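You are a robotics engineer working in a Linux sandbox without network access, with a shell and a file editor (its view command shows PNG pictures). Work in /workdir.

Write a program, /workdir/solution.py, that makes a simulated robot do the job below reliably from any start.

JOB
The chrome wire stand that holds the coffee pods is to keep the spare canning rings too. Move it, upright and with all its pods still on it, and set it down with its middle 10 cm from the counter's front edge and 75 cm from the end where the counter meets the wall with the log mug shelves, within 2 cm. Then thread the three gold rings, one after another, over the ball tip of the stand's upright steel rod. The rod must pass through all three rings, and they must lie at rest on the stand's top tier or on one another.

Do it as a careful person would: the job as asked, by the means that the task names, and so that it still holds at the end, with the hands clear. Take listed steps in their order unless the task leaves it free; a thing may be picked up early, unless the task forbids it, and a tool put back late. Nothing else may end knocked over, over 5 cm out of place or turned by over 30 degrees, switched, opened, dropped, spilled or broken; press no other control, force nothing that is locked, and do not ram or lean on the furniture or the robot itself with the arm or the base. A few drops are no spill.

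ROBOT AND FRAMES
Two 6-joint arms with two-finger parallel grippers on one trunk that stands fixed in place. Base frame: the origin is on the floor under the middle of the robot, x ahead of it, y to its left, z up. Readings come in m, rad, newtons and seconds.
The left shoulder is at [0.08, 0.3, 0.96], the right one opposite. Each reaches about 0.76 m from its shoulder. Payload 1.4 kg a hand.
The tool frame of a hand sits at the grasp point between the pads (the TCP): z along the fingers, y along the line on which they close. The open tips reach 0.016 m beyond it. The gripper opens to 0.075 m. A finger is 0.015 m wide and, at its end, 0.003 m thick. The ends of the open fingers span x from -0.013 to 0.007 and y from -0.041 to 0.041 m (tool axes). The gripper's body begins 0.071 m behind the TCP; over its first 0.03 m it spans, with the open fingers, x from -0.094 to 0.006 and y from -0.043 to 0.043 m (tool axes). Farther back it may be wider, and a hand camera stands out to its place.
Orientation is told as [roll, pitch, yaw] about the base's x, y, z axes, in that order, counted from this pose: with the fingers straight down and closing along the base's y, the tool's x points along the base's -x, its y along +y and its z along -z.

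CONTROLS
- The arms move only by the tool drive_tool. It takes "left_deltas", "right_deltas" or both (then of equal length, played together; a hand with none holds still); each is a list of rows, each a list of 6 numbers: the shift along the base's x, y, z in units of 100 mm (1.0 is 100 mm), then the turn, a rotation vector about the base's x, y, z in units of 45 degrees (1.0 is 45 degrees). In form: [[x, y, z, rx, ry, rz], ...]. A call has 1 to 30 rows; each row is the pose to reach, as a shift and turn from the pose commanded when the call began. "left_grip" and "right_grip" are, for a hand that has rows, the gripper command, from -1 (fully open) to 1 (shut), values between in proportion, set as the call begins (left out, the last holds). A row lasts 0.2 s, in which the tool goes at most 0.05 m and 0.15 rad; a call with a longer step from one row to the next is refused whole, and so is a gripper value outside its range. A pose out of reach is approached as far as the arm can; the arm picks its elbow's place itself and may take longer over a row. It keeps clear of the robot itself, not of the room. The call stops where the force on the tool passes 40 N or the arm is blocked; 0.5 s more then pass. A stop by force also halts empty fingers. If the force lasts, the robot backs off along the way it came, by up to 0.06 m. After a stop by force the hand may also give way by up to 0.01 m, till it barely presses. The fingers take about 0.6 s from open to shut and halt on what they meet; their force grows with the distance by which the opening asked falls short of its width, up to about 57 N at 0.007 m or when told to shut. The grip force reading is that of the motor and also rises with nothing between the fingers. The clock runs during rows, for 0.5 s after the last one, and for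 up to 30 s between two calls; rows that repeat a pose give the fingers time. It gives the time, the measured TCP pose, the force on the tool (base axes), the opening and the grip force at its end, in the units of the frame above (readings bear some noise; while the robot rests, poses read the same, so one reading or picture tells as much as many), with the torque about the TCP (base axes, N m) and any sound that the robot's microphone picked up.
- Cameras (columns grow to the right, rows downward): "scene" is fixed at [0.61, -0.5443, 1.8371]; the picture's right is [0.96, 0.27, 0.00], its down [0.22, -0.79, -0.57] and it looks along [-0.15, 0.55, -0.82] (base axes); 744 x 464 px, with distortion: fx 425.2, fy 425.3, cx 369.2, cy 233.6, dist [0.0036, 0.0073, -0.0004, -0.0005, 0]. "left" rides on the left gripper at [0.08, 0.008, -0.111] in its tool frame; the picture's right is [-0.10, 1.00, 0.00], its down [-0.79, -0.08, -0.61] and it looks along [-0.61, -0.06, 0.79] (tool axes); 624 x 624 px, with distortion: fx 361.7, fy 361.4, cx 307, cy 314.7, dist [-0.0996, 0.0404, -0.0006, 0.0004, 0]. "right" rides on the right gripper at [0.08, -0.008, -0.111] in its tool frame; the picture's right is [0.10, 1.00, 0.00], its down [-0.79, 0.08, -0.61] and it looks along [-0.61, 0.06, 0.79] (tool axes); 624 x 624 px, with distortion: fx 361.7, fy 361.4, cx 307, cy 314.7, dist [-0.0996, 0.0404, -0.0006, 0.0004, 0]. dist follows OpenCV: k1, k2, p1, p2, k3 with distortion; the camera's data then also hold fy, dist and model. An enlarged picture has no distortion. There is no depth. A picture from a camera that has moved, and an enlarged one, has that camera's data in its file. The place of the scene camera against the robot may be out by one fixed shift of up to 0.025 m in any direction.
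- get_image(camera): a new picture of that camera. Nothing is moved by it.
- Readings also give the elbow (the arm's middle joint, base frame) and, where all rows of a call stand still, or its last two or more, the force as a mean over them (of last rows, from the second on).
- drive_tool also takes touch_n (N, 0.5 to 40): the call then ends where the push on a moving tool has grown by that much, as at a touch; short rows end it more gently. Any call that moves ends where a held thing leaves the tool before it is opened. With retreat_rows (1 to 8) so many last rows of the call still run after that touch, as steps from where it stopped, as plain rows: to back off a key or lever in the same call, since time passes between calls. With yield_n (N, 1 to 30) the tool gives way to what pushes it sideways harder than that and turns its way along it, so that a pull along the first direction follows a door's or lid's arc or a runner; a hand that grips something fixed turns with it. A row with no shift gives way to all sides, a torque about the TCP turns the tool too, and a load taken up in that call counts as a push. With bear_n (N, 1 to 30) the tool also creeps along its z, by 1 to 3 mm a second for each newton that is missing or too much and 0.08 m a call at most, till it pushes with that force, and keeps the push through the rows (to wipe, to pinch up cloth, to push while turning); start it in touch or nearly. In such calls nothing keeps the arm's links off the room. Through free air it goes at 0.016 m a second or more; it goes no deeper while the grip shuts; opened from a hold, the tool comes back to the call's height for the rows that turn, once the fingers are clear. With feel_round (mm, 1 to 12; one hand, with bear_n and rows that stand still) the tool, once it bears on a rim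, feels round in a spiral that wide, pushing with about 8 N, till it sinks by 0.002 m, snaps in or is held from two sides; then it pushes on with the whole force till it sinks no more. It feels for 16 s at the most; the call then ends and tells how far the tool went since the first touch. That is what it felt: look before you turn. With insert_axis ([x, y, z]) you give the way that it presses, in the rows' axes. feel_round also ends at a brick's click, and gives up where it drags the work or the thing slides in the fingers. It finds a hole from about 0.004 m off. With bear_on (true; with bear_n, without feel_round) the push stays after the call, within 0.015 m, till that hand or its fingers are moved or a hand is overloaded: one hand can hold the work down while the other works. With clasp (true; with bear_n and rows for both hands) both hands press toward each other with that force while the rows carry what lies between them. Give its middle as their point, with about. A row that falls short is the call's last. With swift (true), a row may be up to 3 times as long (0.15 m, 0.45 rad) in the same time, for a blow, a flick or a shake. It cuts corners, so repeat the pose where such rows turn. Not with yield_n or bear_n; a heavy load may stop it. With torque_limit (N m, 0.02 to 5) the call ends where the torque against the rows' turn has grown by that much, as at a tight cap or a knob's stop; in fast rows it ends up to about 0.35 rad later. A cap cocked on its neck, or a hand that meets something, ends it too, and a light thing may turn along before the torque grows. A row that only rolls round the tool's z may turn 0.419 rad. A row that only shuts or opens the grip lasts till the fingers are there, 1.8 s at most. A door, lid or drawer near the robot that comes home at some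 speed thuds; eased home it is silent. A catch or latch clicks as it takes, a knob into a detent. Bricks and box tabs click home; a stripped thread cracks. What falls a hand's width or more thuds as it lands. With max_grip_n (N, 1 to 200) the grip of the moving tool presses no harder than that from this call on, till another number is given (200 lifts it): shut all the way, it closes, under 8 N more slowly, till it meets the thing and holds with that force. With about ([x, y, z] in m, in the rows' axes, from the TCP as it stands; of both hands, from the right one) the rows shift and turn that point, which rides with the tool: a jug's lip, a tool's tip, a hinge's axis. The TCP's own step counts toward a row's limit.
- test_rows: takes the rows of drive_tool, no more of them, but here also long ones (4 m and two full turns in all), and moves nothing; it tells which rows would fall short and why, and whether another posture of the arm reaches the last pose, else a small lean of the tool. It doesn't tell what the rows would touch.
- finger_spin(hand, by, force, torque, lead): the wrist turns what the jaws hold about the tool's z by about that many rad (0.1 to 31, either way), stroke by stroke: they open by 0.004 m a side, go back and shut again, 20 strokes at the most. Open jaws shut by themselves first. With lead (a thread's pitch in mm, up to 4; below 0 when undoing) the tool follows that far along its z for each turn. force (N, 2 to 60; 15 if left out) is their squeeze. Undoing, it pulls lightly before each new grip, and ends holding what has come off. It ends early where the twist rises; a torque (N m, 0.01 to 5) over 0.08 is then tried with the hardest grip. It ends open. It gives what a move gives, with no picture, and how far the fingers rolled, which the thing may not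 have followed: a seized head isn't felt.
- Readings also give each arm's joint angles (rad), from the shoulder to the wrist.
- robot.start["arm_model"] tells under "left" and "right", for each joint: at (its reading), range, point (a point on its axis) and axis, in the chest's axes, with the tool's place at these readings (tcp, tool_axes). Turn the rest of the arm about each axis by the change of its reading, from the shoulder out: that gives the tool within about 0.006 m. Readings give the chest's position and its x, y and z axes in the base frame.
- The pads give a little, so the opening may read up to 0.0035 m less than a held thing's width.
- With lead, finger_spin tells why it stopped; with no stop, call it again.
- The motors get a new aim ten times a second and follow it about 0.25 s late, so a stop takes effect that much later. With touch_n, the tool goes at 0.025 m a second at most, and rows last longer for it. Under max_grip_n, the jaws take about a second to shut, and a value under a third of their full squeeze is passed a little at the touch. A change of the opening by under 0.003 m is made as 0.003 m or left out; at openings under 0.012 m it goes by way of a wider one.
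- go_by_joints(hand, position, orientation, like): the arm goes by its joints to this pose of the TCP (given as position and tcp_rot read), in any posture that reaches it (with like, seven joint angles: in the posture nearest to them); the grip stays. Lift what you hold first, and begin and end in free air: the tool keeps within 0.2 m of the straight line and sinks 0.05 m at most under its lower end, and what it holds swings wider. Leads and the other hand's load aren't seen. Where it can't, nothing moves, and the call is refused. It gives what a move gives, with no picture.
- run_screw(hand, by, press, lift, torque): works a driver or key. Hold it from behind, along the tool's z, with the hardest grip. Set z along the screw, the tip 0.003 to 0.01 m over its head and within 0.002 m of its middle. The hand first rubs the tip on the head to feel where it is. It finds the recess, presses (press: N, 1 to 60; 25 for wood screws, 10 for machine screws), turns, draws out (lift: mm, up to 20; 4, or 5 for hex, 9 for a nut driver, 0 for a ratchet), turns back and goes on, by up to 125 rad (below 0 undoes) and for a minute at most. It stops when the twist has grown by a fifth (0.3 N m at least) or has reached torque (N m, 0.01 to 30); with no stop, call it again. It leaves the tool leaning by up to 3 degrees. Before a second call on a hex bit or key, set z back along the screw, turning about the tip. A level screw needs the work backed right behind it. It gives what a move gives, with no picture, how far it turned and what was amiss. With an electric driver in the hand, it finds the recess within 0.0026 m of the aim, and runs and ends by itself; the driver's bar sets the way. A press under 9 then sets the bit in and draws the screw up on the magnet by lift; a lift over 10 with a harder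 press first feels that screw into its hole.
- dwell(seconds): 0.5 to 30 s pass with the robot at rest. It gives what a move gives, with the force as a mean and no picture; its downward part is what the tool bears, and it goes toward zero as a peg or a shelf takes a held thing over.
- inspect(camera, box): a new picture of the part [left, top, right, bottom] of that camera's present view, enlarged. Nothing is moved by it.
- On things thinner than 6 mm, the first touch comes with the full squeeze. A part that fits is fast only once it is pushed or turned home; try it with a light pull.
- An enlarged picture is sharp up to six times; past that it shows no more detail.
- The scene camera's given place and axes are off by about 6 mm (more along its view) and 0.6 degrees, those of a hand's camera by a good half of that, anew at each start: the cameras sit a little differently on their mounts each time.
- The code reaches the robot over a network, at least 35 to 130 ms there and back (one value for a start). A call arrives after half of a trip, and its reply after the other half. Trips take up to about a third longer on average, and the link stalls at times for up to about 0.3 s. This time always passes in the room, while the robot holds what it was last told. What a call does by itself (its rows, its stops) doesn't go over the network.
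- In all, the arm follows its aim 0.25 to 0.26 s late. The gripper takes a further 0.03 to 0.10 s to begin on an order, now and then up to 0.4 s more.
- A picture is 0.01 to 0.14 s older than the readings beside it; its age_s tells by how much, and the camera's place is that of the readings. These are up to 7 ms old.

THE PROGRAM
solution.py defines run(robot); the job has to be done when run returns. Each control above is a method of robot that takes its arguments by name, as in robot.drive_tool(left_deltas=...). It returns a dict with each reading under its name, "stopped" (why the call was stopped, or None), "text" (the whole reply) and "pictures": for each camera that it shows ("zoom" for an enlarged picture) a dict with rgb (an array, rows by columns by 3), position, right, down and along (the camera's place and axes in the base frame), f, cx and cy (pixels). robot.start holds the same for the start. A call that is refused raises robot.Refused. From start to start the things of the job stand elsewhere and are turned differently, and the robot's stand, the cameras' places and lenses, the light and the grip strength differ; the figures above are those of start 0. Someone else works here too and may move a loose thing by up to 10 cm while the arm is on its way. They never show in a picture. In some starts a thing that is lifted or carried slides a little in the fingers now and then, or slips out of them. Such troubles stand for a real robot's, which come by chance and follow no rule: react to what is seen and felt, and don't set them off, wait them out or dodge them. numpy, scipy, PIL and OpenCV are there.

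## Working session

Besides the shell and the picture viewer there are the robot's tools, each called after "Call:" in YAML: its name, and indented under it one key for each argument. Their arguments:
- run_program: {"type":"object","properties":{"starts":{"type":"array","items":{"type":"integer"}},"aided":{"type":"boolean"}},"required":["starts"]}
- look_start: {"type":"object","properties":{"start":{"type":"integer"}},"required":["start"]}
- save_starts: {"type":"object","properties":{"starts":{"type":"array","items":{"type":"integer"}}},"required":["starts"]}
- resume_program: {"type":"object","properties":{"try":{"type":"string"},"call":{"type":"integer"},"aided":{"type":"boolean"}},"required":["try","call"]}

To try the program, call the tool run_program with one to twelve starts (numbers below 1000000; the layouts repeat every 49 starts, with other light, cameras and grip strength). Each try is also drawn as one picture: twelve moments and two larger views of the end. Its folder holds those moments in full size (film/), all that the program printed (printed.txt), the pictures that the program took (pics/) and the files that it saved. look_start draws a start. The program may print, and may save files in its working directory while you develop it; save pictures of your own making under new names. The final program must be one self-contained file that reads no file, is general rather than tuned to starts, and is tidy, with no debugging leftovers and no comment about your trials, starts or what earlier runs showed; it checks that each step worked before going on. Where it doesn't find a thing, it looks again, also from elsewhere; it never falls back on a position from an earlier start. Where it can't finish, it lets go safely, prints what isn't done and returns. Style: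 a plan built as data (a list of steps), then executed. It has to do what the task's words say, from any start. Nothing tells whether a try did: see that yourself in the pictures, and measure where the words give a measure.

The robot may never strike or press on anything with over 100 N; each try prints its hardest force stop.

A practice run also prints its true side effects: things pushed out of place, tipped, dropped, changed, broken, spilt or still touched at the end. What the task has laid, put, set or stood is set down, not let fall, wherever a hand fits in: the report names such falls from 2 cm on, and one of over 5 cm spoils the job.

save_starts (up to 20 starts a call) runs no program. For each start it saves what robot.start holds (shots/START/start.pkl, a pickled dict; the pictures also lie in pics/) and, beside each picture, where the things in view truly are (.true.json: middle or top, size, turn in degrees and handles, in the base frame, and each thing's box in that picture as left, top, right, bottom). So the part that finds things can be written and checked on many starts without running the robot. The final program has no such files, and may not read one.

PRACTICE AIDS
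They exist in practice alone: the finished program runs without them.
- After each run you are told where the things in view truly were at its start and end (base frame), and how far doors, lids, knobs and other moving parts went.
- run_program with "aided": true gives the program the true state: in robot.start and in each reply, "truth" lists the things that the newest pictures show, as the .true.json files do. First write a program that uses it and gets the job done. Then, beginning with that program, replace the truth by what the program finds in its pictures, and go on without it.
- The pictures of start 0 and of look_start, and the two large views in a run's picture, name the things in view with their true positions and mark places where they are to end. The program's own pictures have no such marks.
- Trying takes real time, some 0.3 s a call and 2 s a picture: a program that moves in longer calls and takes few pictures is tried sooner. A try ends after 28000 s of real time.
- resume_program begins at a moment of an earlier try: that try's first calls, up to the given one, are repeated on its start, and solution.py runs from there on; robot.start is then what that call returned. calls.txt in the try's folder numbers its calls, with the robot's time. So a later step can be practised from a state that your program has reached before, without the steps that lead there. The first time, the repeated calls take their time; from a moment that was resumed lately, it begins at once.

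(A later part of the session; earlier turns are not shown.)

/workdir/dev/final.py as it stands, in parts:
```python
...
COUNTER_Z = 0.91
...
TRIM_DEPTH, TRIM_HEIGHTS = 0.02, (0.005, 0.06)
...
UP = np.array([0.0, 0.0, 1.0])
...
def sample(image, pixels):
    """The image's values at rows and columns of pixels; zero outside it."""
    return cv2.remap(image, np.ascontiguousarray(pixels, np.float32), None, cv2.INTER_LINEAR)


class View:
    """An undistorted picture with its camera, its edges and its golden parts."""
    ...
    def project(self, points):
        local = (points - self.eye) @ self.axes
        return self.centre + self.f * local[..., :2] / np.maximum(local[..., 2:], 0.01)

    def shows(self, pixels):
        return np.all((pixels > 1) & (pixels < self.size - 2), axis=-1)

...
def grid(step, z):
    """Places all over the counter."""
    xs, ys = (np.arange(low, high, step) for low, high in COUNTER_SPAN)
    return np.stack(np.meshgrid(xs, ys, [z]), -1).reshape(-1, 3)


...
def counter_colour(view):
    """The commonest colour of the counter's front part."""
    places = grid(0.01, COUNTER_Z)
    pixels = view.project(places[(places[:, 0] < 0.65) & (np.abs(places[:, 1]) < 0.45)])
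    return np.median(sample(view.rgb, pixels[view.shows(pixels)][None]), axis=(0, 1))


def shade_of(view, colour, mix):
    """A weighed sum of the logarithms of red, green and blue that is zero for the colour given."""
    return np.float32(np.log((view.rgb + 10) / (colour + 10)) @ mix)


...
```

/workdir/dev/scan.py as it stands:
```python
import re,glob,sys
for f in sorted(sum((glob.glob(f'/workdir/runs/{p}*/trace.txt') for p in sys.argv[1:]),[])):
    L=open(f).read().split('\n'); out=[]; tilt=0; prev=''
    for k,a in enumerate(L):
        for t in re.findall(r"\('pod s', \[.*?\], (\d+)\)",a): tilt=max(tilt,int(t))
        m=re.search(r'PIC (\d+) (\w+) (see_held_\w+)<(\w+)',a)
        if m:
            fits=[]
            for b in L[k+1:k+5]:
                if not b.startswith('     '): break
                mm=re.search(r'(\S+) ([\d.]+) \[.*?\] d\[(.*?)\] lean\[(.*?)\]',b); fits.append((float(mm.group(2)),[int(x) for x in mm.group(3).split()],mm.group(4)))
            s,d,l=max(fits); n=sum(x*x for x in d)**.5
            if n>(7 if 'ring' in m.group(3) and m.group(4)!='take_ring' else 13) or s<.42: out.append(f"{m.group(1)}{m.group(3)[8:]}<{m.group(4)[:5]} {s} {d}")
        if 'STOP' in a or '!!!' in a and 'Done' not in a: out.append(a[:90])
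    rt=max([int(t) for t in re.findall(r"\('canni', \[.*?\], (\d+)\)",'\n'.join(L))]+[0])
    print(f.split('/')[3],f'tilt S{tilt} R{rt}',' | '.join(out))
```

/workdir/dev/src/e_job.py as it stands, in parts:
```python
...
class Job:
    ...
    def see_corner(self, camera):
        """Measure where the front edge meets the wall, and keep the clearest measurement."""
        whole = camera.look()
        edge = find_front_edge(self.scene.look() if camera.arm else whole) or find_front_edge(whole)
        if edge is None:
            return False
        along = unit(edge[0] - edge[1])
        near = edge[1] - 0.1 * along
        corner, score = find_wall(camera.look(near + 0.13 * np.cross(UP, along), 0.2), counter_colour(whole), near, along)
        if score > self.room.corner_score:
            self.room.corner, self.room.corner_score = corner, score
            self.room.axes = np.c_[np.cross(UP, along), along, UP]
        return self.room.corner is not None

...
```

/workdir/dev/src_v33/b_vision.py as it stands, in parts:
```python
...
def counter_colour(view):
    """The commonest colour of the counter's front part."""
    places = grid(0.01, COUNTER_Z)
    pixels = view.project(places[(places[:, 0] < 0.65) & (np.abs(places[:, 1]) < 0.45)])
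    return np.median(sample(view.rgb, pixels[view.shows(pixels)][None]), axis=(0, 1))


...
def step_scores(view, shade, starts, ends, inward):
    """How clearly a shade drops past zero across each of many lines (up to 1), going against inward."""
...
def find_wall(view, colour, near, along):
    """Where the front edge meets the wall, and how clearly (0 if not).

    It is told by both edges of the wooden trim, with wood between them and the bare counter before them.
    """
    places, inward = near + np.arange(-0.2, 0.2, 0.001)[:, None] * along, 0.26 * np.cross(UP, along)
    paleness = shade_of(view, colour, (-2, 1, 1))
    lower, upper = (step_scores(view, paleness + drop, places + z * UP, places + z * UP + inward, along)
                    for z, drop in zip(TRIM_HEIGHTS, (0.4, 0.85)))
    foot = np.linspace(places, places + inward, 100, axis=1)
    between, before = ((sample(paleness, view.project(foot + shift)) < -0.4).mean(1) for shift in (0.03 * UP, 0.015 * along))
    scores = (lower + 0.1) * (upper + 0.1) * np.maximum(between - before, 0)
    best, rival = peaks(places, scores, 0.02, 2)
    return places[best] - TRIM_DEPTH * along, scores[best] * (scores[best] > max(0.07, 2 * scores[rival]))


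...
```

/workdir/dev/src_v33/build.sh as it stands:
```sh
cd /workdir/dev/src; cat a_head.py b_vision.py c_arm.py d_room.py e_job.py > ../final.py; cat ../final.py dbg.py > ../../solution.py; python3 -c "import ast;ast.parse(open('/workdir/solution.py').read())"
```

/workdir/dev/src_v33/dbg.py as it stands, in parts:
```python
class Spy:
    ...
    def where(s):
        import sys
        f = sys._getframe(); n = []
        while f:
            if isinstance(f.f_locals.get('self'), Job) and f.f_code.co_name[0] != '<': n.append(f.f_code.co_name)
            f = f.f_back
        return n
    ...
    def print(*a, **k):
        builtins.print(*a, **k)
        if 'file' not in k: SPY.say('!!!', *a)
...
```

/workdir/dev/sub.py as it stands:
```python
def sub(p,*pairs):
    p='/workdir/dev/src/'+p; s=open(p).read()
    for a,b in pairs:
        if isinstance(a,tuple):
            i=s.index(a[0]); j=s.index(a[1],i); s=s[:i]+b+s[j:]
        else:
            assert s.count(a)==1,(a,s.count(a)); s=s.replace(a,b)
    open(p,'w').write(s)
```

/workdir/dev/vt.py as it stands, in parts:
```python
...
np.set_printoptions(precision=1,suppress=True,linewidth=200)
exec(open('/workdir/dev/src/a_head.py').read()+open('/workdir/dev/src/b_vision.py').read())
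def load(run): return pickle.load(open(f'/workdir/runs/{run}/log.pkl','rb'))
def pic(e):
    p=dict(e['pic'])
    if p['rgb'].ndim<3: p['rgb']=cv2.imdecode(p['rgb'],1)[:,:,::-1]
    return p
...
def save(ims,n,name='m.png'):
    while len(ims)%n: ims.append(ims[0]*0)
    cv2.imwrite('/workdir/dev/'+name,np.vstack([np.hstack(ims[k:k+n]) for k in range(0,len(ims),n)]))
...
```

View /workdir/dev/m.png

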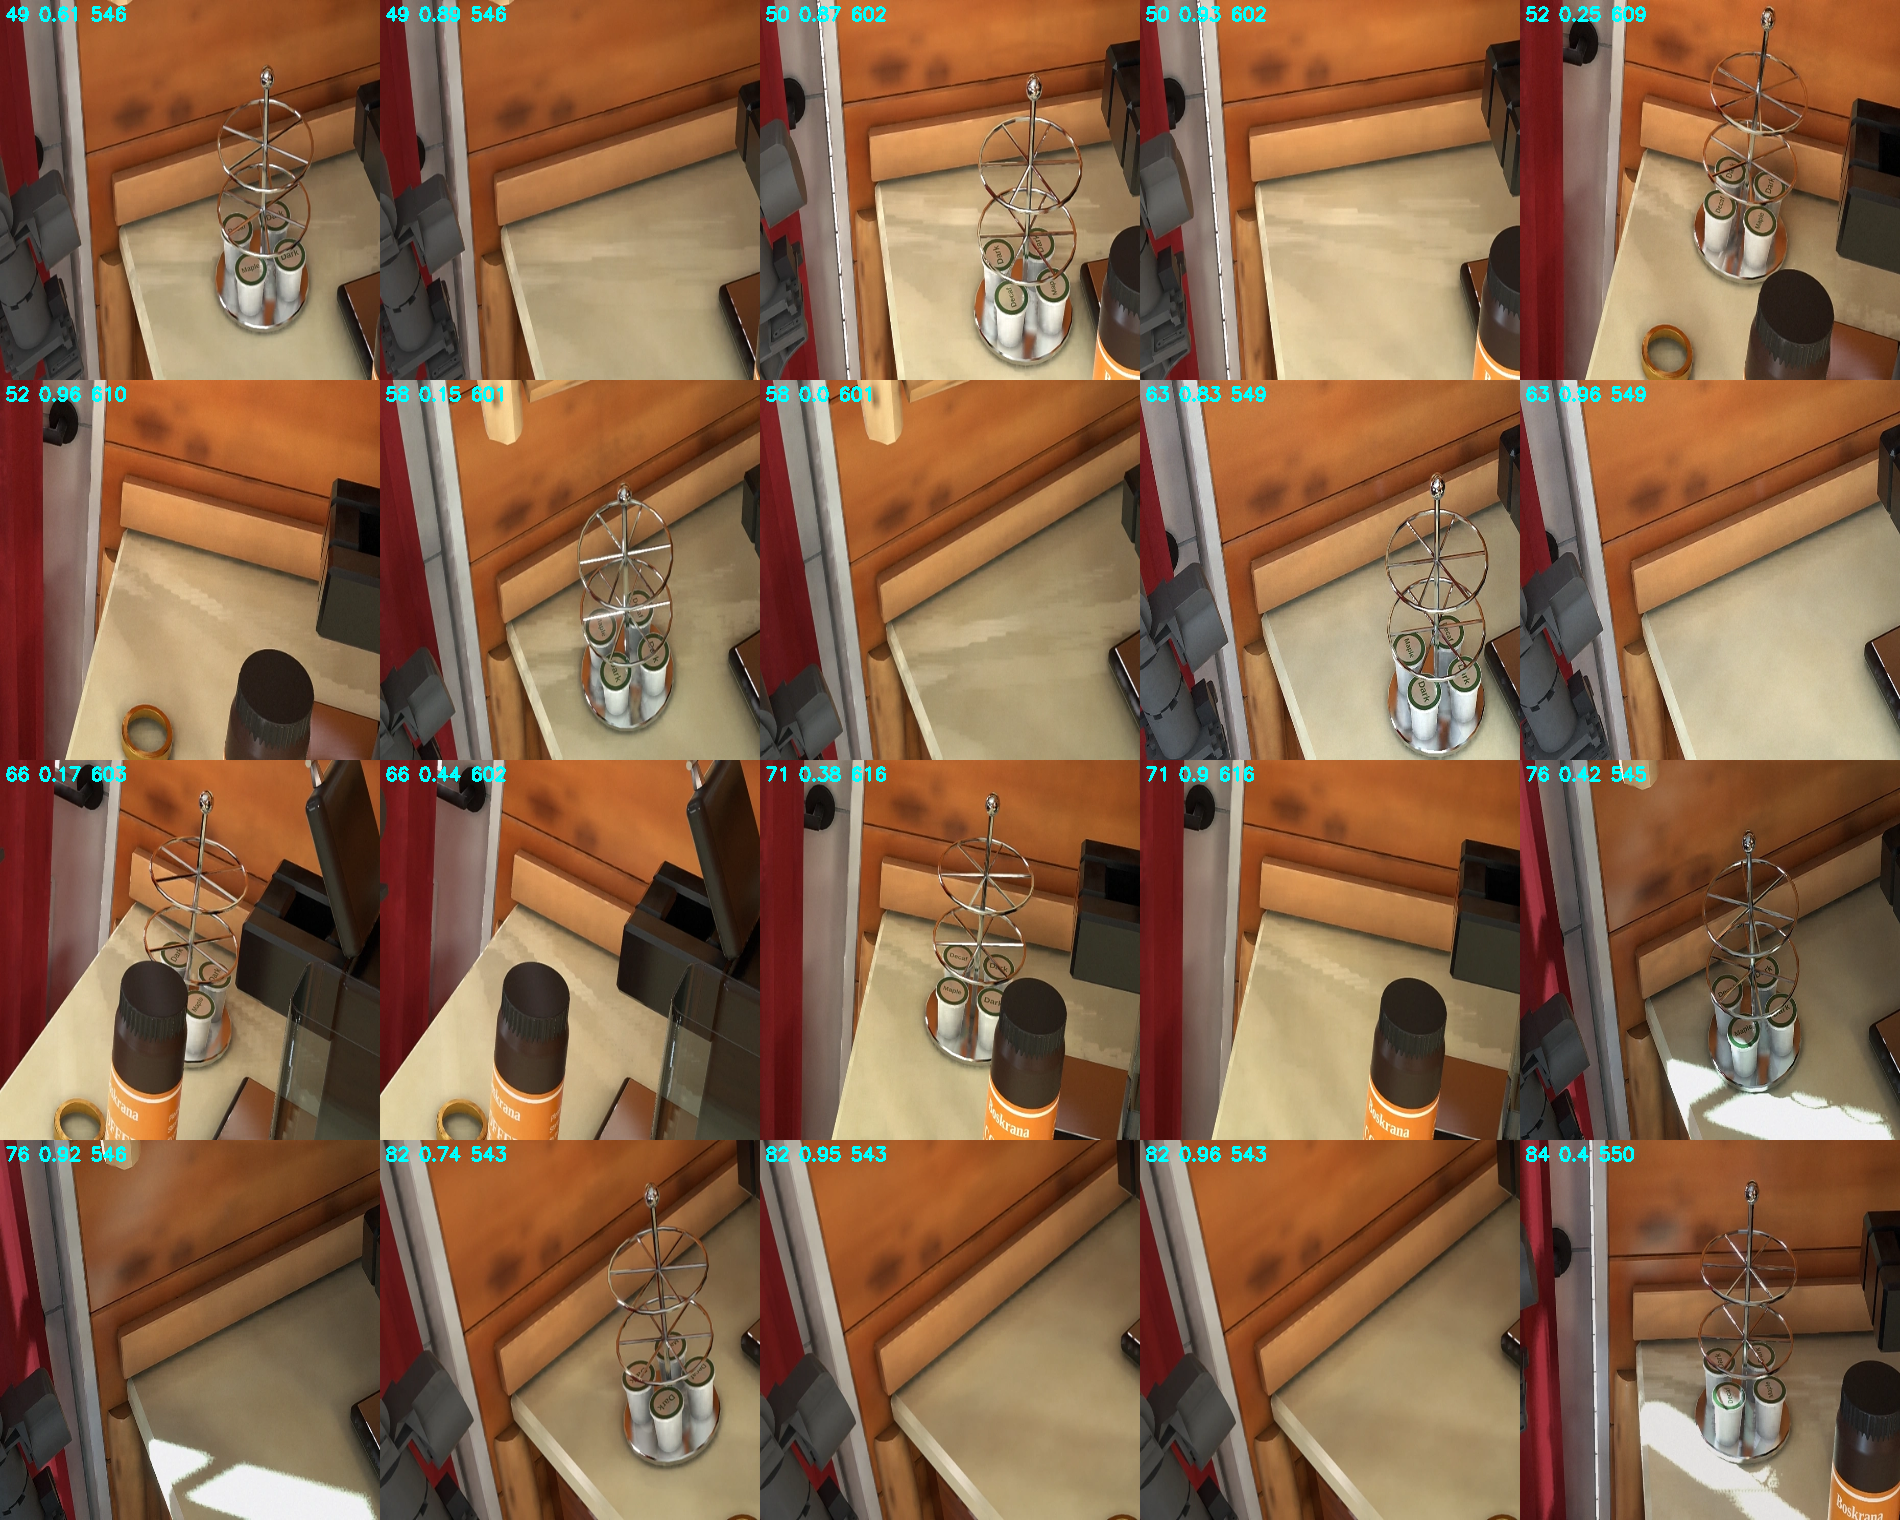

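```bash
cd /workdir/dev; cat > w8.py <<'E'
from vt import *
np.set_printoptions(precision=2,linewidth=250)
T=pickle.load(open('wallset.pkl','rb'))
OY={1:.05,3:.05,6:.05,7:.05,16:.05,17:.05,18:.05,19:.1,20:.05,21:.05,22:.05,26:.1}
for s in T:
    if s['cam']!='scene' or s['wholecam']!='scene' or 'move_stand' not in s['tag']: continue
    view=View(pic(s),*s['pose']); w=View(pic(dict(pic=s['whole'])),*s['pose']); colour=counter_colour(w)
    along=s['along']; c=s['corner'].copy(); wy=.55+OY.get(s['st']%49,0)
    if abs(c[1]-wy)>.025: c[1]=wy
    inward=0.26*np.cross(UP,along)
    def med(img,d,z):
        P=view.project(c+d*along+z*UP+np.linspace(0.1,0.6,50)[:,None]*inward); ok=view.shows(P); return np.median(sample(img,P[ok][None])) if ok.any() else np.nan
    out=[]
    for mix in ((-2,1,1),(-1,1,0),(1/3,1/3,1/3)):
        pal=shade_of(view,colour,mix)
        out.append(np.array([med(pal,*p) for p in ((.08,0),(.035,0),(.02,.012),(.02,.03),(.02,.052),(0,.07),(0,.1),(0,.15))]))
    print(s['st'],colour.round(),*out)
E
python3 w8.py
```

```text
0 [203. 191. 162.] [-0.07 -0.23 -0.8  -0.75 -0.73 -1.58 -1.33 -1.27] [-0.03 -0.07 -0.27 -0.25 -0.24 -0.57 -0.49 -0.43] [ 0.05 -0.19 -0.33 -0.2  -0.14 -0.75 -0.63 -0.42]
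1 [172. 157. 129.] [ 0.33 -0.07 -0.64 -0.48 -0.52 -0.93 -1.27 -1.19] [ 0.09 -0.01 -0.21 -0.15 -0.16 -0.38 -0.45 -0.4 ] [ 0.48 -0.15 -0.26 -0.08 -0.03 -0.6  -0.66 -0.45]
2 [170. 148. 114.] [-0.05 -0.18 -0.77 -0.72 -0.69 -1.46 -1.34 -1.27] [-0.02 -0.06 -0.27 -0.24 -0.23 -0.54 -0.5  -0.43] [ 0.1  -0.13 -0.3  -0.18 -0.1  -0.7  -0.61 -0.43]
3 [168. 141. 115.] [ 0.37 -0.08 -0.6  -0.19 -0.62 -1.49 -1.31 -1.25] [ 0.14  0.02 -0.16 -0.04 -0.16 -0.49 -0.43 -0.38] [ 0.5   0.05 -0.05  0.27  0.09 -0.57 -0.46 -0.27]
4 [164. 151. 115.] [-0.08 -0.16 -0.78 -0.72 -0.68 -1.57 -1.35 -1.28] [-0.02 -0.05 -0.27 -0.24 -0.22 -0.55 -0.48 -0.43] [ 0.04 -0.12 -0.27 -0.15 -0.07 -0.71 -0.6  -0.39]
5 [147. 133. 101.] [ 0.12 -0.18 -0.64 -0.63 -0.2  -0.4   0.13 -0.99] [ 0.04 -0.06 -0.23 -0.23 -0.08 -0.19  0.02 -0.38] [ 0.31 -0.16 -0.3  -0.18  0.15 -0.3   0.28 -0.4 ]
6 [147. 120.  97.] [ 0.55  0.04 -0.53 -0.1  -0.57 -1.33 -1.23 -1.23] [ 0.2   0.07 -0.13 -0.   -0.13 -0.45 -0.4  -0.37] [ 0.68  0.22  0.07  0.37  0.22 -0.43 -0.38 -0.2 ]
7 [154. 146. 118.] [-0.1  -0.23 -0.83 -0.77 -0.73 -1.58 -1.37 -1.33] [-0.04 -0.07 -0.29 -0.26 -0.24 -0.56 -0.49 -0.45] [ 0.05 -0.13 -0.28 -0.15 -0.08 -0.73 -0.63 -0.44]
8 [190. 177. 140.] [-0.14 -0.28 -0.86 -0.79 -0.73 -1.78 -1.48 -1.36] [-0.05 -0.09 -0.29 -0.27 -0.25 -0.61 -0.53 -0.46] [-0.01 -0.17 -0.3  -0.19 -0.12 -0.8  -0.67 -0.45]
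8 [190. 178. 141.] [-0.16 -0.28 -0.88 -0.8  -0.74 -1.8  -1.5  -1.37] [-0.05 -0.09 -0.3  -0.27 -0.25 -0.63 -0.54 -0.46] [-0.01 -0.16 -0.31 -0.21 -0.12 -0.83 -0.68 -0.46]
9 [162. 138. 107.] [ 0.47 -0.11 -0.7  -0.55 -0.35 -0.57 -0.42 -1.25] [ 0.14 -0.01 -0.22 -0.17 -0.11 -0.23 -0.17 -0.4 ] [ 0.59 -0.08 -0.22 -0.03  0.13 -0.32 -0.2  -0.4 ]
10 [150. 132. 102.] [-0.09 -0.23 -0.74 -0.71 -0.68 -1.53 -1.33 -1.26] [-0.03 -0.09 -0.27 -0.25 -0.24 -0.56 -0.49 -0.44] [ 0.03 -0.19 -0.27 -0.16 -0.11 -0.75 -0.69 -0.44]
11 [185. 166. 126.] [-0.09 -0.21 -0.79 -0.74 -0.7  -1.59 -1.32 -1.29] [-0.03 -0.07 -0.27 -0.25 -0.23 -0.56 -0.48 -0.44] [ 0.03 -0.2  -0.33 -0.21 -0.14 -0.77 -0.68 -0.47]
12 [187. 169. 129.] [-0.11 -0.24 -0.74 -0.7  -0.68 -1.4  -1.26 -1.24] [-0.04 -0.08 -0.26 -0.24 -0.23 -0.52 -0.47 -0.43] [ 0.05 -0.22 -0.3  -0.18 -0.11 -0.69 -0.65 -0.46]
13 [151. 139. 107.] [-0.13 -0.23 -0.79 -0.75 -0.71 -1.63 -1.35 -1.28] [-0.04 -0.08 -0.28 -0.26 -0.24 -0.57 -0.49 -0.44] [-0.02 -0.21 -0.34 -0.2  -0.13 -0.77 -0.63 -0.42]
15 [178. 158. 119.] [-0.09 -0.23 -0.76 -0.71 -0.68 -1.45 -1.29 -1.23] [-0.04 -0.09 -0.27 -0.25 -0.23 -0.54 -0.48 -0.43] [ 0.05 -0.19 -0.28 -0.16 -0.1  -0.7  -0.62 -0.43]
16 [152. 125. 105.] [ 0.52  0.07 -0.5  -0.46 -0.17 -0.38 -0.24 -1.05] [ 0.18  0.08 -0.12 -0.1  -0.02 -0.14 -0.08 -0.31] [ 0.66  0.15  0.04  0.18  0.36 -0.02  0.08 -0.14]
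17 [194. 175. 131.] [-0.06 -0.15 -0.8  -0.77 -0.68 -1.02 -0.66 -0.76] [-0.02 -0.05 -0.28 -0.27 -0.23 -0.42 -0.29 -0.29] [-0.01 -0.25 -0.42 -0.31 -0.2  -0.64 -0.4  -0.29]
18 [210. 197. 166.] [-0.09 -0.27 -0.85 -0.78 -0.74 -1.56 -1.3  -1.28] [-0.04 -0.09 -0.28 -0.26 -0.25 -0.56 -0.49 -0.44] [ 0.05 -0.22 -0.36 -0.22 -0.14 -0.78 -0.65 -0.46]
19 [190. 171. 144.] [ 0.35 -0.25 -0.87 -0.75 -0.57 -1.1  -0.84 -1.35] [ 0.1  -0.07 -0.29 -0.25 -0.18 -0.43 -0.32 -0.45] [ 0.39 -0.28 -0.44 -0.27 -0.09 -0.71 -0.5  -0.58]
20 [194. 184. 151.] [-0.09 -0.23 -0.82 -0.78 -0.75 -1.45 -1.34 -1.3 ] [-0.03 -0.08 -0.29 -0.26 -0.25 -0.54 -0.5  -0.45] [ 0.02 -0.22 -0.36 -0.23 -0.16 -0.77 -0.7  -0.48]
21 [189. 178. 138.] [-0.11 -0.25 -0.81 -0.75 -0.73 -1.56 -1.36 -1.3 ] [-0.05 -0.08 -0.27 -0.25 -0.24 -0.56 -0.49 -0.43] [ 0.01 -0.26 -0.37 -0.24 -0.19 -0.83 -0.75 -0.52]
22 [160. 145. 123.] [-0.01 -0.14 -0.78 -0.71 -0.68 -1.48 -1.28 -1.26] [ 0.01 -0.02 -0.25 -0.22 -0.21 -0.53 -0.46 -0.41] [ 0.19 -0.03 -0.19 -0.04  0.02 -0.61 -0.53 -0.34]
23 [219. 191. 148.] [-0.07 -0.19 -0.8  -0.75 -0.71 -1.57 -1.36 -1.28] [-0.03 -0.06 -0.27 -0.25 -0.23 -0.56 -0.49 -0.43] [ 0.02 -0.19 -0.35 -0.23 -0.16 -0.79 -0.66 -0.49]
24 [193. 165. 123.] [-0.09 -0.32 -0.8  -0.76 -0.75 -1.61 -1.28 -1.25] [-0.03 -0.11 -0.28 -0.25 -0.25 -0.57 -0.47 -0.43] [ 0.03 -0.23 -0.33 -0.2  -0.16 -0.84 -0.63 -0.46]
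25 [175. 160. 123.] [ 0.41 -0.21 -0.72 -0.53 -0.45 -0.8  -1.23 -1.27] [ 0.08 -0.07 -0.25 -0.19 -0.16 -0.35 -0.46 -0.43] [ 0.49 -0.22 -0.29 -0.1   0.03 -0.53 -0.64 -0.45]
26 [170. 152. 128.] [-0.16 -0.25 -0.85 -0.78 -0.75 -1.65 -1.41 -1.36] [-0.05 -0.08 -0.29 -0.26 -0.25 -0.59 -0.51 -0.46] [ 0.01 -0.15 -0.29 -0.16 -0.07 -0.74 -0.62 -0.44]
27 [147. 124.  92.] [-0.08 -0.2  -0.77 -0.72 -0.69 -1.39 -1.05 -1.28] [-0.02 -0.07 -0.27 -0.25 -0.23 -0.51 -0.42 -0.43] [ 0.11 -0.12 -0.22 -0.09 -0.03 -0.61 -0.45 -0.31]
28 [163. 152. 122.] [-0.08 -0.22 -0.82 -0.78 -0.74 -1.56 -1.35 -1.31] [-0.03 -0.08 -0.3  -0.28 -0.26 -0.56 -0.49 -0.46] [-0.   -0.25 -0.39 -0.27 -0.19 -0.83 -0.72 -0.5 ]
29 [140. 132. 103.] [ 0.43 -0.16 -0.77 -0.39 -0.76 -1.53 -1.38 -1.42] [ 0.09 -0.05 -0.26 -0.15 -0.25 -0.56 -0.51 -0.49] [ 0.53 -0.04 -0.2   0.11 -0.01 -0.67 -0.6  -0.44]
30 [225. 197. 149.] [-0.05 -0.2  -0.8  -0.74 -0.7  -1.57 -1.33 -1.28] [-0.02 -0.06 -0.27 -0.24 -0.22 -0.56 -0.48 -0.43] [ 0.04 -0.19 -0.36 -0.24 -0.18 -0.81 -0.69 -0.49]
31 [166. 147. 109.] [-0.11 -0.22 -0.86 -0.78 -0.76 -1.57 -1.37 -1.31] [-0.04 -0.08 -0.3  -0.28 -0.26 -0.56 -0.5  -0.45] [-0.04 -0.26 -0.43 -0.27 -0.2  -0.84 -0.75 -0.56]
32 [167. 154. 124.] [-0.11 -0.2  -0.83 -0.76 -0.71 -1.58 -1.36 -1.3 ] [-0.03 -0.07 -0.28 -0.25 -0.24 -0.57 -0.5  -0.44] [ 0.   -0.17 -0.36 -0.22 -0.12 -0.75 -0.67 -0.46]
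33 [153. 144. 114.] [-0.12 -0.22 -0.83 -0.77 -0.74 -1.55 -1.4  -1.33] [-0.04 -0.08 -0.3  -0.27 -0.26 -0.57 -0.51 -0.46] [ 0.03 -0.12 -0.28 -0.14 -0.07 -0.7  -0.59 -0.37]
34 [172. 154. 118.] [-0.14 -0.24 -0.86 -0.79 -0.74 -1.66 -1.41 -1.33] [-0.04 -0.07 -0.29 -0.26 -0.24 -0.58 -0.5  -0.44] [ 0.02 -0.14 -0.33 -0.19 -0.09 -0.76 -0.64 -0.42]
35 [171. 138. 107.] [ 0.06 -0.08 -0.63 -0.62 -0.52 -0.63  0.   -0.92] [ 0.04 -0.   -0.2  -0.19 -0.15 -0.26 -0.01 -0.33] [ 0.26 -0.08 -0.19 -0.08  0.05 -0.31  0.15 -0.28]
35 [172. 139. 108.] [ 0.05 -0.09 -0.64 -0.62 -0.52 -0.65 -0.03 -0.93] [ 0.04 -0.01 -0.2  -0.19 -0.15 -0.27 -0.02 -0.33] [ 0.25 -0.09 -0.2  -0.07  0.04 -0.31  0.15 -0.29]
49 [186. 169. 133.] [-0.09 -0.2  -0.85 -0.8  -0.76 -1.58 -1.36 -1.31] [-0.03 -0.07 -0.3  -0.28 -0.27 -0.57 -0.5  -0.45] [-0.03 -0.23 -0.41 -0.3  -0.25 -0.89 -0.75 -0.58]
50 [208. 187. 147.] [-0.08 -0.17 -0.81 -0.75 -0.72 -1.52 -1.33 -1.27] [-0.03 -0.05 -0.28 -0.25 -0.24 -0.56 -0.49 -0.44] [ 0.02 -0.19 -0.37 -0.23 -0.14 -0.77 -0.66 -0.5 ]
52 [147. 123.  97.] [-0.05 -0.17 -0.75 -0.68 -0.64 -1.44 -1.3  -1.26] [ 0.   -0.03 -0.23 -0.2  -0.18 -0.51 -0.45 -0.4 ] [ 0.33  0.11 -0.01  0.12  0.19 -0.42 -0.34 -0.16]
58 [137. 109.  75.] [ 0.26  0.11 -0.42 -0.37 -0.32 -1.24 -0.97 -0.92] [ 0.09  0.04 -0.14 -0.12 -0.1  -0.43 -0.35 -0.31] [ 0.4   0.14  0.08  0.2   0.29 -0.36 -0.3  -0.08]
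63 [203. 194. 162.] [-0.11 -0.19 -0.82 -0.78 -0.76 -1.61 -1.38 -1.3 ] [-0.04 -0.06 -0.28 -0.26 -0.25 -0.58 -0.51 -0.45] [-0.04 -0.2  -0.37 -0.24 -0.19 -0.83 -0.72 -0.51]
66 [181. 163. 128.] [-0.11 -0.24 -0.81 -0.78 -0.74 -1.55 -1.43 -1.39] [-0.04 -0.07 -0.28 -0.26 -0.25 -0.56 -0.51 -0.47] [ 0.12 -0.12 -0.28 -0.15 -0.08 -0.7  -0.66 -0.48]
71 [146. 130. 103.] [-0.12 -0.21 -0.86 -0.81 -0.77 -1.5  -1.38 -1.33] [-0.02 -0.04 -0.28 -0.26 -0.24 -0.54 -0.48 -0.44] [ 0.28  0.09 -0.11  0.02  0.1  -0.52 -0.44 -0.27]
76 [112.  91.  72.] [ 0.03 -0.08 -0.59 -0.55 -0.5  -1.29 -1.05 -0.89] [ 0.05  0.   -0.17 -0.16 -0.14 -0.43 -0.36 -0.29] [ 0.21  0.03 -0.04  0.09  0.16 -0.49 -0.36 -0.09]
82 [157. 136. 100.] [-0.09 -0.17 -0.76 -0.71 -0.66 -1.49 -1.33 -1.26] [-0.02 -0.06 -0.27 -0.25 -0.22 -0.54 -0.48 -0.43] [ 0.08 -0.1  -0.24 -0.11 -0.02 -0.67 -0.58 -0.37]
82 [158. 138. 101.] [-0.08 -0.17 -0.77 -0.7  -0.67 -1.5  -1.33 -1.26] [-0.02 -0.06 -0.27 -0.24 -0.23 -0.54 -0.48 -0.43] [ 0.07 -0.11 -0.25 -0.11 -0.04 -0.68 -0.59 -0.38]
84 [142. 128. 111.] [-0.23 -0.33 -0.85 -0.78 -0.73 -1.27 -0.78 -1.09] [-0.06 -0.1  -0.28 -0.25 -0.23 -0.47 -0.3  -0.39] [-0.   -0.17 -0.26 -0.12 -0.03 -0.58 -0.26 -0.31]
```

```bash
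cd /workdir/dev; cat > w9.py <<'E'
from vt import *
np.set_printoptions(precision=2,linewidth=250)
T=pickle.load(open('wallset.pkl','rb'))
OY={1:.05,3:.05,6:.05,7:.05,16:.05,17:.05,18:.05,19:.1,20:.05,21:.05,22:.05,26:.1}
def cc(view,x0,x1,y0,y1,sat):
    places = grid(0.01, COUNTER_Z)
    pixels = view.project(places[(places[:, 0] < x1) &(places[:, 0] > x0) & (places[:, 1] < y1)& (places[:, 1] > y0)])
    c=sample(view.rgb, pixels[view.shows(pixels)][None])[0]
    c=c[c.max(1)<sat]
    return np.median(c,0),len(c)
R={}
for s in T:
    if s['cam']!='scene' or s['wholecam']!='scene': continue
    view=View(pic(s),*s['pose']); w=View(pic(dict(pic=s['whole'])),*s['pose'])
    along=s['along']; c=s['corner'].copy(); wy=.55+OY.get(s['st']%49,0)
    if abs(c[1]-wy)>.025: c[1]=wy
    inward=0.26*np.cross(UP,along)
    def med(img,d,z):
        P=view.project(c+d*along+z*UP+np.linspace(0.1,0.6,50)[:,None]*inward); ok=view.shows(P); return np.median(sample(img,P[ok][None])) if ok.any() else np.nan
    for k in ((.4,.65,-.45,.45,300),(.53,.65,-.45,.45,300),(.53,.65,-.45,.45,245),(.53,.62,-.45,.45,245),(.53,.62,0,.45,245),None):
        colour,n=cc(w,*k) if k else (np.array([170,152,120.]),0)
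        pal=shade_of(view,colour,(-2,1,1))
        if 'move_stand' in s['tag']: R.setdefault(k,[]).append([med(pal,.035,0),med(pal,.02,.012),n,s['st']])
for k,r in R.items():
    r=np.array(r); print(k,'counter',np.sort(r[:,0])[[0,1,2,-3,-2,-1]],'trim',np.sort(r[:,1])[[0,1,2,-3,-2,-1]],r[np.argsort(r[:,1])[-3:],3],r[:,2].min())
E
python3 w9.py
cat > w7.py <<'E'
from vt import *
T=pickle.load(open('wallset.pkl','rb'))
ims=[]
sel=[s for s in T if s['cam']=='scene' and s['st'] in (1,3,5,6,9,16,17,19,25,29,35) and 'move_stand' in s['tag']][:11]
for s in sel:
    im=np.ascontiguousarray(pic(s)['rgb'][:,:,::-1]); im=cv2.resize(im,(380,380))
    cv2.putText(im,f"{s['st']} {s['score']} {s['corner'][1]*1000:.0f}",(5,20),0,0.6,(255,255,0),2); ims.append(im)
s=[s for s in T if s['st']==58][0]; ims.append(cv2.resize(np.ascontiguousarray(pic(dict(pic=s['whole']))['rgb'][:,:,::-1]),(380,380)))
print(len(sel)); save(ims,4)
E
python3 w7.py
```

```text
(0.4, 0.65, -0.45, 0.45, 300) counter [-0.32 -0.32 -0.28 -0.01  0.05  0.06] trim [-0.92 -0.87 -0.87 -0.58 -0.52 -0.47] [16.  6. 58.] 1957.0
(0.53, 0.65, -0.45, 0.45, 300) counter [-0.3  -0.29 -0.28 -0.15 -0.15 -0.14] trim [-0.87 -0.87 -0.86 -0.71 -0.69 -0.65] [6. 3. 5.] 913.0
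(0.53, 0.65, -0.45, 0.45, 245) counter [-0.3  -0.29 -0.28 -0.15 -0.14 -0.09] trim [-0.87 -0.86 -0.86 -0.67 -0.66 -0.65] [3. 1. 5.] 824.0
(0.53, 0.62, -0.45, 0.45, 245) counter [-0.3  -0.3  -0.27 -0.15 -0.15 -0.15] trim [-0.89 -0.85 -0.85 -0.72 -0.67 -0.65] [6. 3. 5.] 617.0
(0.53, 0.62, 0, 0.45, 245) counter [-0.31 -0.26 -0.26 -0.1  -0.03  0.08] trim [-0.85 -0.85 -0.85 -0.64 -0.63 -0.49] [29.  5.  1.] 337.0
None counter [-0.46 -0.36 -0.3  -0.03 -0.01  0.01] trim [-0.94 -0.93 -0.92 -0.63 -0.6  -0.56] [ 0. 16.  1.] 0.0
11
```

View /workdir/dev/m.png

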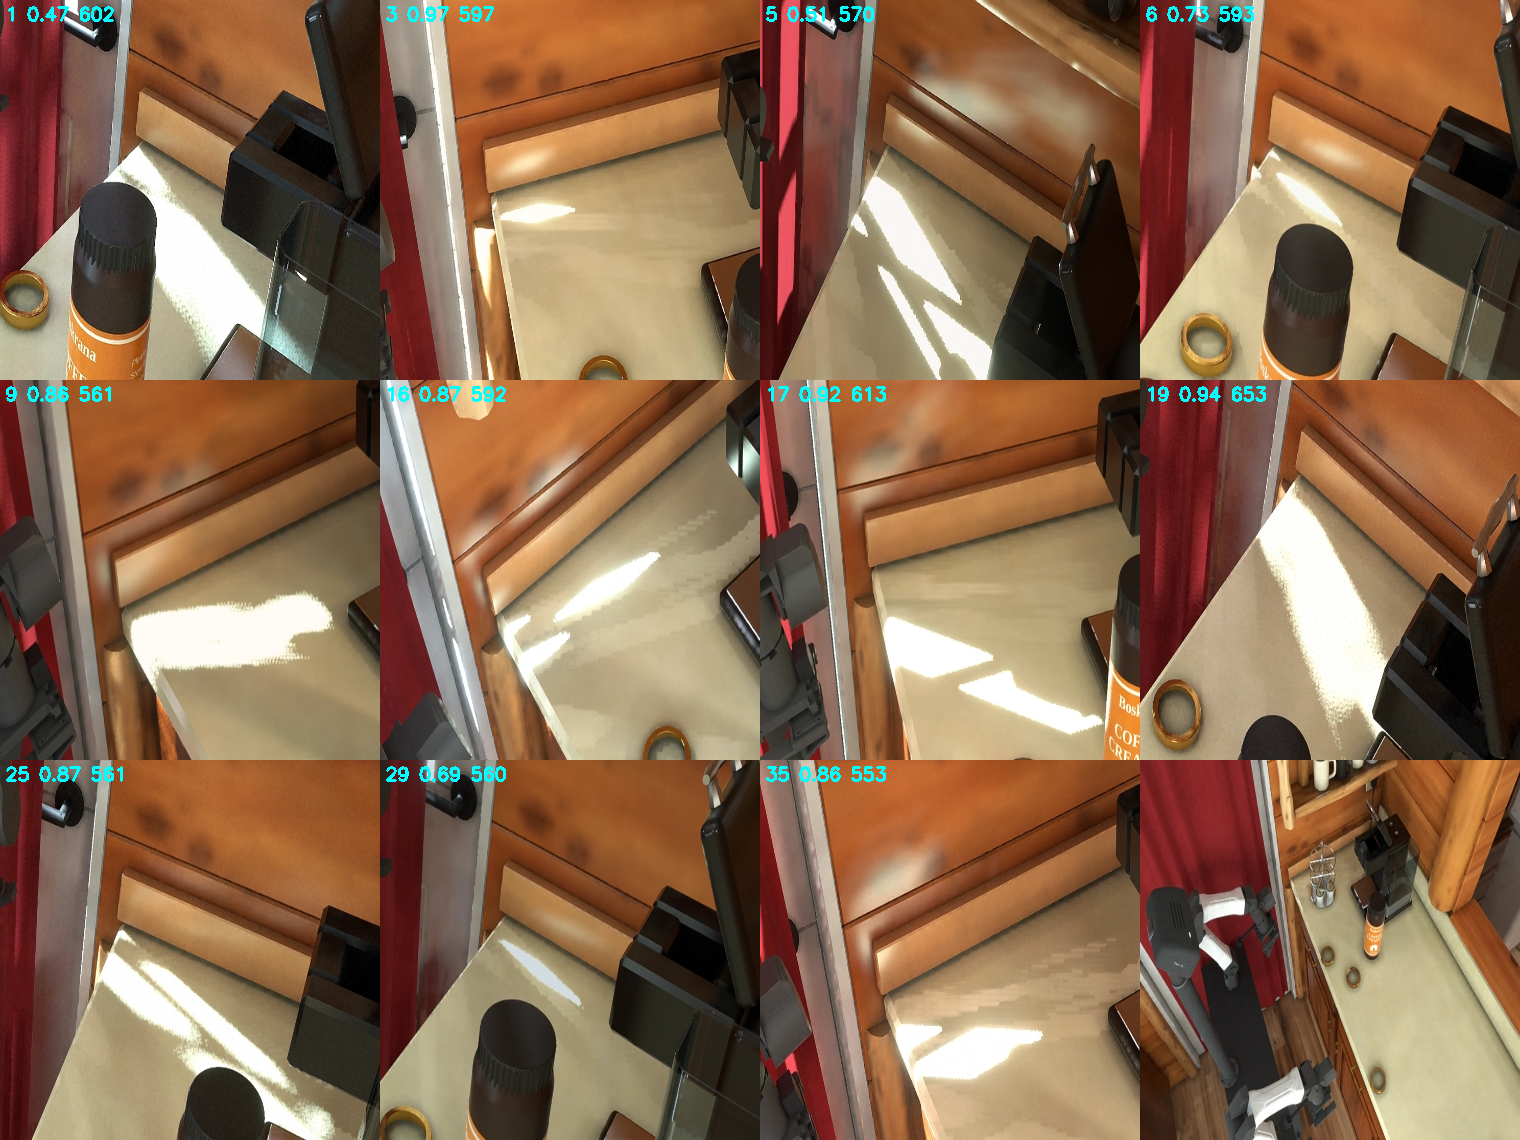

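```bash
cd /workdir/dev; cp -r src src_v34; python3 - <<'E'
from sub import sub
sub('b_vision.py',('''    """The commonest colour of the counter's front part."""
    places = grid(0.01, COUNTER_Z)
    pixels = view.project(places[(places[:, 0] < 0.65) & (np.abs(places[:, 1]) < 0.45)])
''','''    """The commonest colour of a strip of the counter well behind its front edge."""
    places = grid(0.01, COUNTER_Z)
    pixels = view.project(places[np.all(np.abs(places[:, :2] - [0.6, 0]) < [0.06, 0.45], axis=1)])
'''))
E
cat > w6.py <<'E'
from vt import *
np.set_printoptions(precision=2)
T=pickle.load(open('wallset.pkl','rb'))
OY={1:.05,3:.05,6:.05,7:.05,16:.05,17:.05,18:.05,19:.1,20:.05,21:.05,22:.05,26:.1}
R={}; names=[]
for s in T:
    if s['cam']!='scene' or s['wholecam']!='scene': continue
    view=View(pic(s),*s['pose']); w=View(pic(dict(pic=s['whole'])),*s['pose']); colour=counter_colour(w)
    wy=.55+OY.get(s['st']%49,0); along=s['along']; near=s['corner']+along*(s['corner'][1]-.55); names.append(f"{s['st']}{s['tag'][11]}")
    places, inward = near + np.arange(-0.2, 0.2, 0.001)[:, None] * along, 0.26 * np.cross(UP, along)
    pal = shade_of(view, colour, (-2, 1, 1)); rows=np.linspace(places, places + inward, 100, axis=1)
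    st=lambda z,d: step_scores(view, pal + d, places + z * UP, places + z * UP + inward, along)
    LO={d:st(.005,d) for d in (.4,.48,.55)}; UPP={d:st(.06,d) for d in (.85,.95,1.05)}
    for d1,lo in LO.items():
        wood=lambda o:(sample(pal, view.project(rows+o)) < -d1).mean(1)
        b,f=wood(.015*along),wood(.03*UP)
        for d2,up in UPP.items():
            sc=(lo+.1)*(up+.1)*np.clip(f-b,0,1)
            true=np.abs(places[:,1]+TRIM_DEPTH-wy)<0.028; i=np.where(true,sc,-9).argmax(); far=np.abs(np.arange(len(sc))-i)>20
            R.setdefault((d1,d2),[]).append((sc[i],sc[far].max()+1e-4))
for k,r in R.items():
    r=np.array(r); o=np.argsort(r[:,0])[:5]; print(k,'true',r[o,0],[names[i] for i in o],'rival',np.sort(r[:,1])[-2:],'ratio',np.sort(r[:,0]/r[:,1])[:3])
E
python3 w6.py
```

```text
(0.4, 0.85) true [0.12 0.14 0.16 0.19 0.2 ] ['1s', '66s', '29s', '12s', '3s'] rival [0.04 0.04] ratio [3.12 7.79 8.19]
(0.4, 0.95) true [0.11 0.13 0.15 0.19 0.2 ] ['1s', '66s', '29s', '12s', '3s'] rival [0.03 0.04] ratio [2.92 7.78 8.23]
(0.4, 1.05) true [0.1  0.13 0.14 0.18 0.2 ] ['1s', '66s', '29s', '12s', '3s'] rival [0.03 0.04] ratio [2.41 7.34 7.74]
(0.48, 0.85) true [0.11 0.14 0.15 0.22 0.23] ['1s', '29s', '66s', '52s', '12s'] rival [0.04 0.04] ratio [2.81 5.33 5.39]
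(0.48, 0.95) true [0.1  0.14 0.15 0.22 0.23] ['1s', '29s', '66s', '52s', '12s'] rival [0.04 0.04] ratio [2.64 5.06 5.29]
(0.48, 1.05) true [0.09 0.12 0.14 0.21 0.21] ['1s', '29s', '66s', '52s', '1m'] rival [0.04 0.04] ratio [2.92 4.31 4.95]
(0.55, 0.85) true [0.08 0.12 0.15 0.15 0.22] ['1s', '29s', '66s', '1m', '29m'] rival [0.05 0.07] ratio [3.92 4.41 4.56]
(0.55, 0.95) true [0.07 0.12 0.15 0.15 0.21] ['1s', '29s', '66s', '1m', '29m'] rival [0.05 0.07] ratio [3.67 4.33 4.83]
(0.55, 1.05) true [0.07 0.11 0.13 0.14 0.18] ['1s', '29s', '1m', '66s', '29m'] rival [0.05 0.07] ratio [3.46 3.89 4.49]
```

```bash
cd /workdir/dev; python3 - <<'E'
from sub import sub
sub('b_vision.py',('zip(TRIM_HEIGHTS, (0.4, 0.85))','zip(TRIM_HEIGHTS, (0.43, 0.85))'),('view.project(foot + shift)) < -0.4)','view.project(foot + shift)) < -0.43)'))
sub('e_job.py',('''        """Measure where the front edge meets the wall, and keep the clearest measurement."""''','''        """Measure where the front edge meets the wall, and keep the best measurement. A hand's is only a rough one."""'''),
('''        if score > self.room.corner_score:
''','''        score *= 0.05 if camera.arm else 1
        if score > self.room.corner_score:
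'''))
E
python3 w5.py; cd ..; python3 dev/scan.py 034
```

```text
0s [ 1 -1] 0.44/0.01 | 0m [0 0] 0.88/0.01 | 1s [1 0] 0.12/0.04 | 1m [1 0] 0.26/0.01 | 2s [ 0 -2] 0.46/0.04 | 2m [ 0 -1] 0.88/0.01 | 3s [0 1] 0.20/0.02 | 3m [0 0] 0.61/0.01 | 4s [ 0 -2] 0.43/0.02 | 4m [-2 -1] 0.92/0.01 | 5s [1 0] 0.40/0.01 | 5m [0 0] 0.80/0.01 | 6s [ 1 -2] 0.29/0.02 | 6m [1 0] 0.39/0.01 | 7s [ 1 -1] 0.54/0.02 | 7m [ 0 -1] 0.89/0.01 | 8m [ 1 -1] 0.49/0.01 | 8s [0 0] 0.29/0.01 | 8m [0 0] 0.50/0.01 | 9s [ 0 -2] 0.27/0.03 | 9m [ 0 -1] 0.66/0.02 | 10s [ 1 -1] 0.23/0.01 | 10m [ 0 -1] 0.86/0.01 | 11s [-1 -1] 0.53/0.01 | 11s [-1 -1] 0.53/0.01 | 11m [ 1 -1] 0.91/0.01 | 12s [ 0 -1] 0.20/0.02 | 12m [ 0 -1] 0.81/0.01 | 13s [0 0] 0.41/0.01 | 13m [0 0] 0.84/0.01 | 14s [ 0 -2] 0.84/0.01 | 15s [ 0 -1] 0.78/0.01 | 15m [ 0 -1] 0.92/0.01 | 16s [ 0 -1] 0.35/0.02 | 16m [0 0] 0.77/0.02 | 17s [ 0 -2] 0.37/0.02 | 17m [ 0 -1] 0.86/0.01 | 18s [ 0 -1] 0.55/0.01 | 18m [0 0] 0.87/0.01 | 19s [ 1 -1] 0.57/0.03 | 19m [0 0] 0.85/0.01 | 20s [ 1 -1] 0.52/0.01 | 20m [ 0 -1] 0.87/0.01 | 21s [ 0 -1] 0.40/0.02 | 21m [ 0 -1] 0.90/0.01 | 22s [4 0] 0.76/0.01 | 22s [ 1 -1] 0.75/0.01 | 22m [ 1 -1] 0.89/0.01 | 23s [ 0 -1] 0.75/0.02 | 23m [0 0] 0.90/0.01 | 24s [0 0] 0.70/0.01 | 24m [0 0] 0.77/0.01 | 25s [1 0] 0.50/0.01 | 25m [ 0 -1] 0.79/0.02 | 26s [ 0 -1] 0.29/0.02 | 26m [1 0] 0.87/0.01 | 27s [ 0 -2] 0.31/0.02 | 27m [ 0 -1] 0.89/0.01 | 28s [ 0 -1] 0.45/0.01 | 28m [0 0] 0.87/0.01 | 29s [-2  0] 0.14/0.02 | 29m [0 0] 0.29/0.02 | 30s [0 0] 0.68/0.02 | 30m [0 0] 0.92/0.01 | 31s [ 1 -1] 0.61/0.01 | 31m [ 0 -1] 0.90/0.01 | 32s [ 0 -1] 0.49/0.02 | 32m [0 0] 0.93/0.01 | 33s [ 1 -2] 0.66/0.01 | 33m [0 0] 0.87/0.01 | 34s [2 0] 0.50/0.01 | 34m [-2 -1] 0.88/0.01 | 35s [3 0] 0.50/0.01 | 35m [ 0 -1] 0.86/0.01 | 35m [ 0 -1] 0.87/0.01 | 49s [0 0] 0.57/0.02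 | 49m [0 0] 0.85/0.01 | 50s [3 0] 0.78/0.01 | 50m [0 0] 0.87/0.01 | 52s [1 0] 0.21/0.02 | 52m [ 0 -1] 0.87/0.01 | 58s [  2 -52] 0.44/0.01 | 58m [  3 -52] 0.86/0.01 | 63s [3 0] 0.80/0.02 | 63m [0 0] 0.90/0.01 | 66s [0 0] 0.15/0.02 | 66m [3 0] 0.41/0.01 | 71s [1 0] 0.35/0.02 | 71m [1 0] 0.84/0.01 | 76s [3 1] 0.35/0.01 | 76m [3 0] 0.84/0.01 | 82s [0 0] 0.65/0.02 | 82m [0 0] 0.90/0.01 | 82m [0 0] 0.90/0.01 | 84s [0 0] 0.38/0.01 | 84m [0 0] 0.82/0.01
0:-3 1:1 2:0 3:2 4:0 5:0 6:1 7:1 8:-3 9:-1 10:-1 11:1 12:-1 13:1 14:0 15:-1 16:2 17:0 18:-1 19:0 20:0 21:1 22:5 23:0 24:1 25:-1 26:-1 27:1 28:0 29:1 30:0 31:0 32:1 33:0 34:-1 35:2
034_start49 tilt S1 R15 !!! thread ring 3: the ring has been moved
034_start50 tilt S1 R15 
034_start52 tilt S1 R17 !!! thread ring 1: the ring has been moved | 54_ring<threa 0.53 [-14, 11, 2] | !!! thread ring 1: the ring has not gone down over the rod | 95_ring<threa 0.63 [5, 0, 13]
034_start58 tilt S1 R19 46_stand<carry 0.41 [9, -1, -3]
034_start63 tilt S1 R9 
034_start66 tilt S2 R13 
034_start71 tilt S1 R20 21_stand<carry 0.58 [9, -13, 1] | [47] joints STOP stopped (left hand): the held thing left the tool; the commanded pose is  | !!! set the stand down at its new place: the left arm was stopped on its way | 33_stand<carry 0.66 [9, -12, 4]
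034_start76 tilt S3 R17 
034_start82 tilt S3 R21 40_stand<carry 0.32 [10, 4, 0] | 42_stand<carry 0.35 [-2, -2, -25] | [114] joints STOP stopped (right hand): the held thing left the tool; the commanded pose i | !!! set the stand down at its new place: the right arm was stopped on its way | 54_stand<carry 0.31 [10, 5, 0] | 56_stand<place 0.35 [4, 3, -3] | 57_stand<place 0.31 [-1, 1, 2] | 59_stand<place 0.33 [4, 5, 0] | 61_stand<place 0.35 [-5, 4, 3]
034_start84 tilt S2 R17 21_stand<carry 0.6 [6, -14, 1] | 27_stand<place 0.58 [-8, 11, -2] | 49_stand<carry 0.58 [20, -12, 2] | 66_stand<carry 0.58 [20, -11, 3] | 91_stand<carry 0.58 [19, -11, 2] | 112_stand<place 0.56 [19, -12, 4]
```

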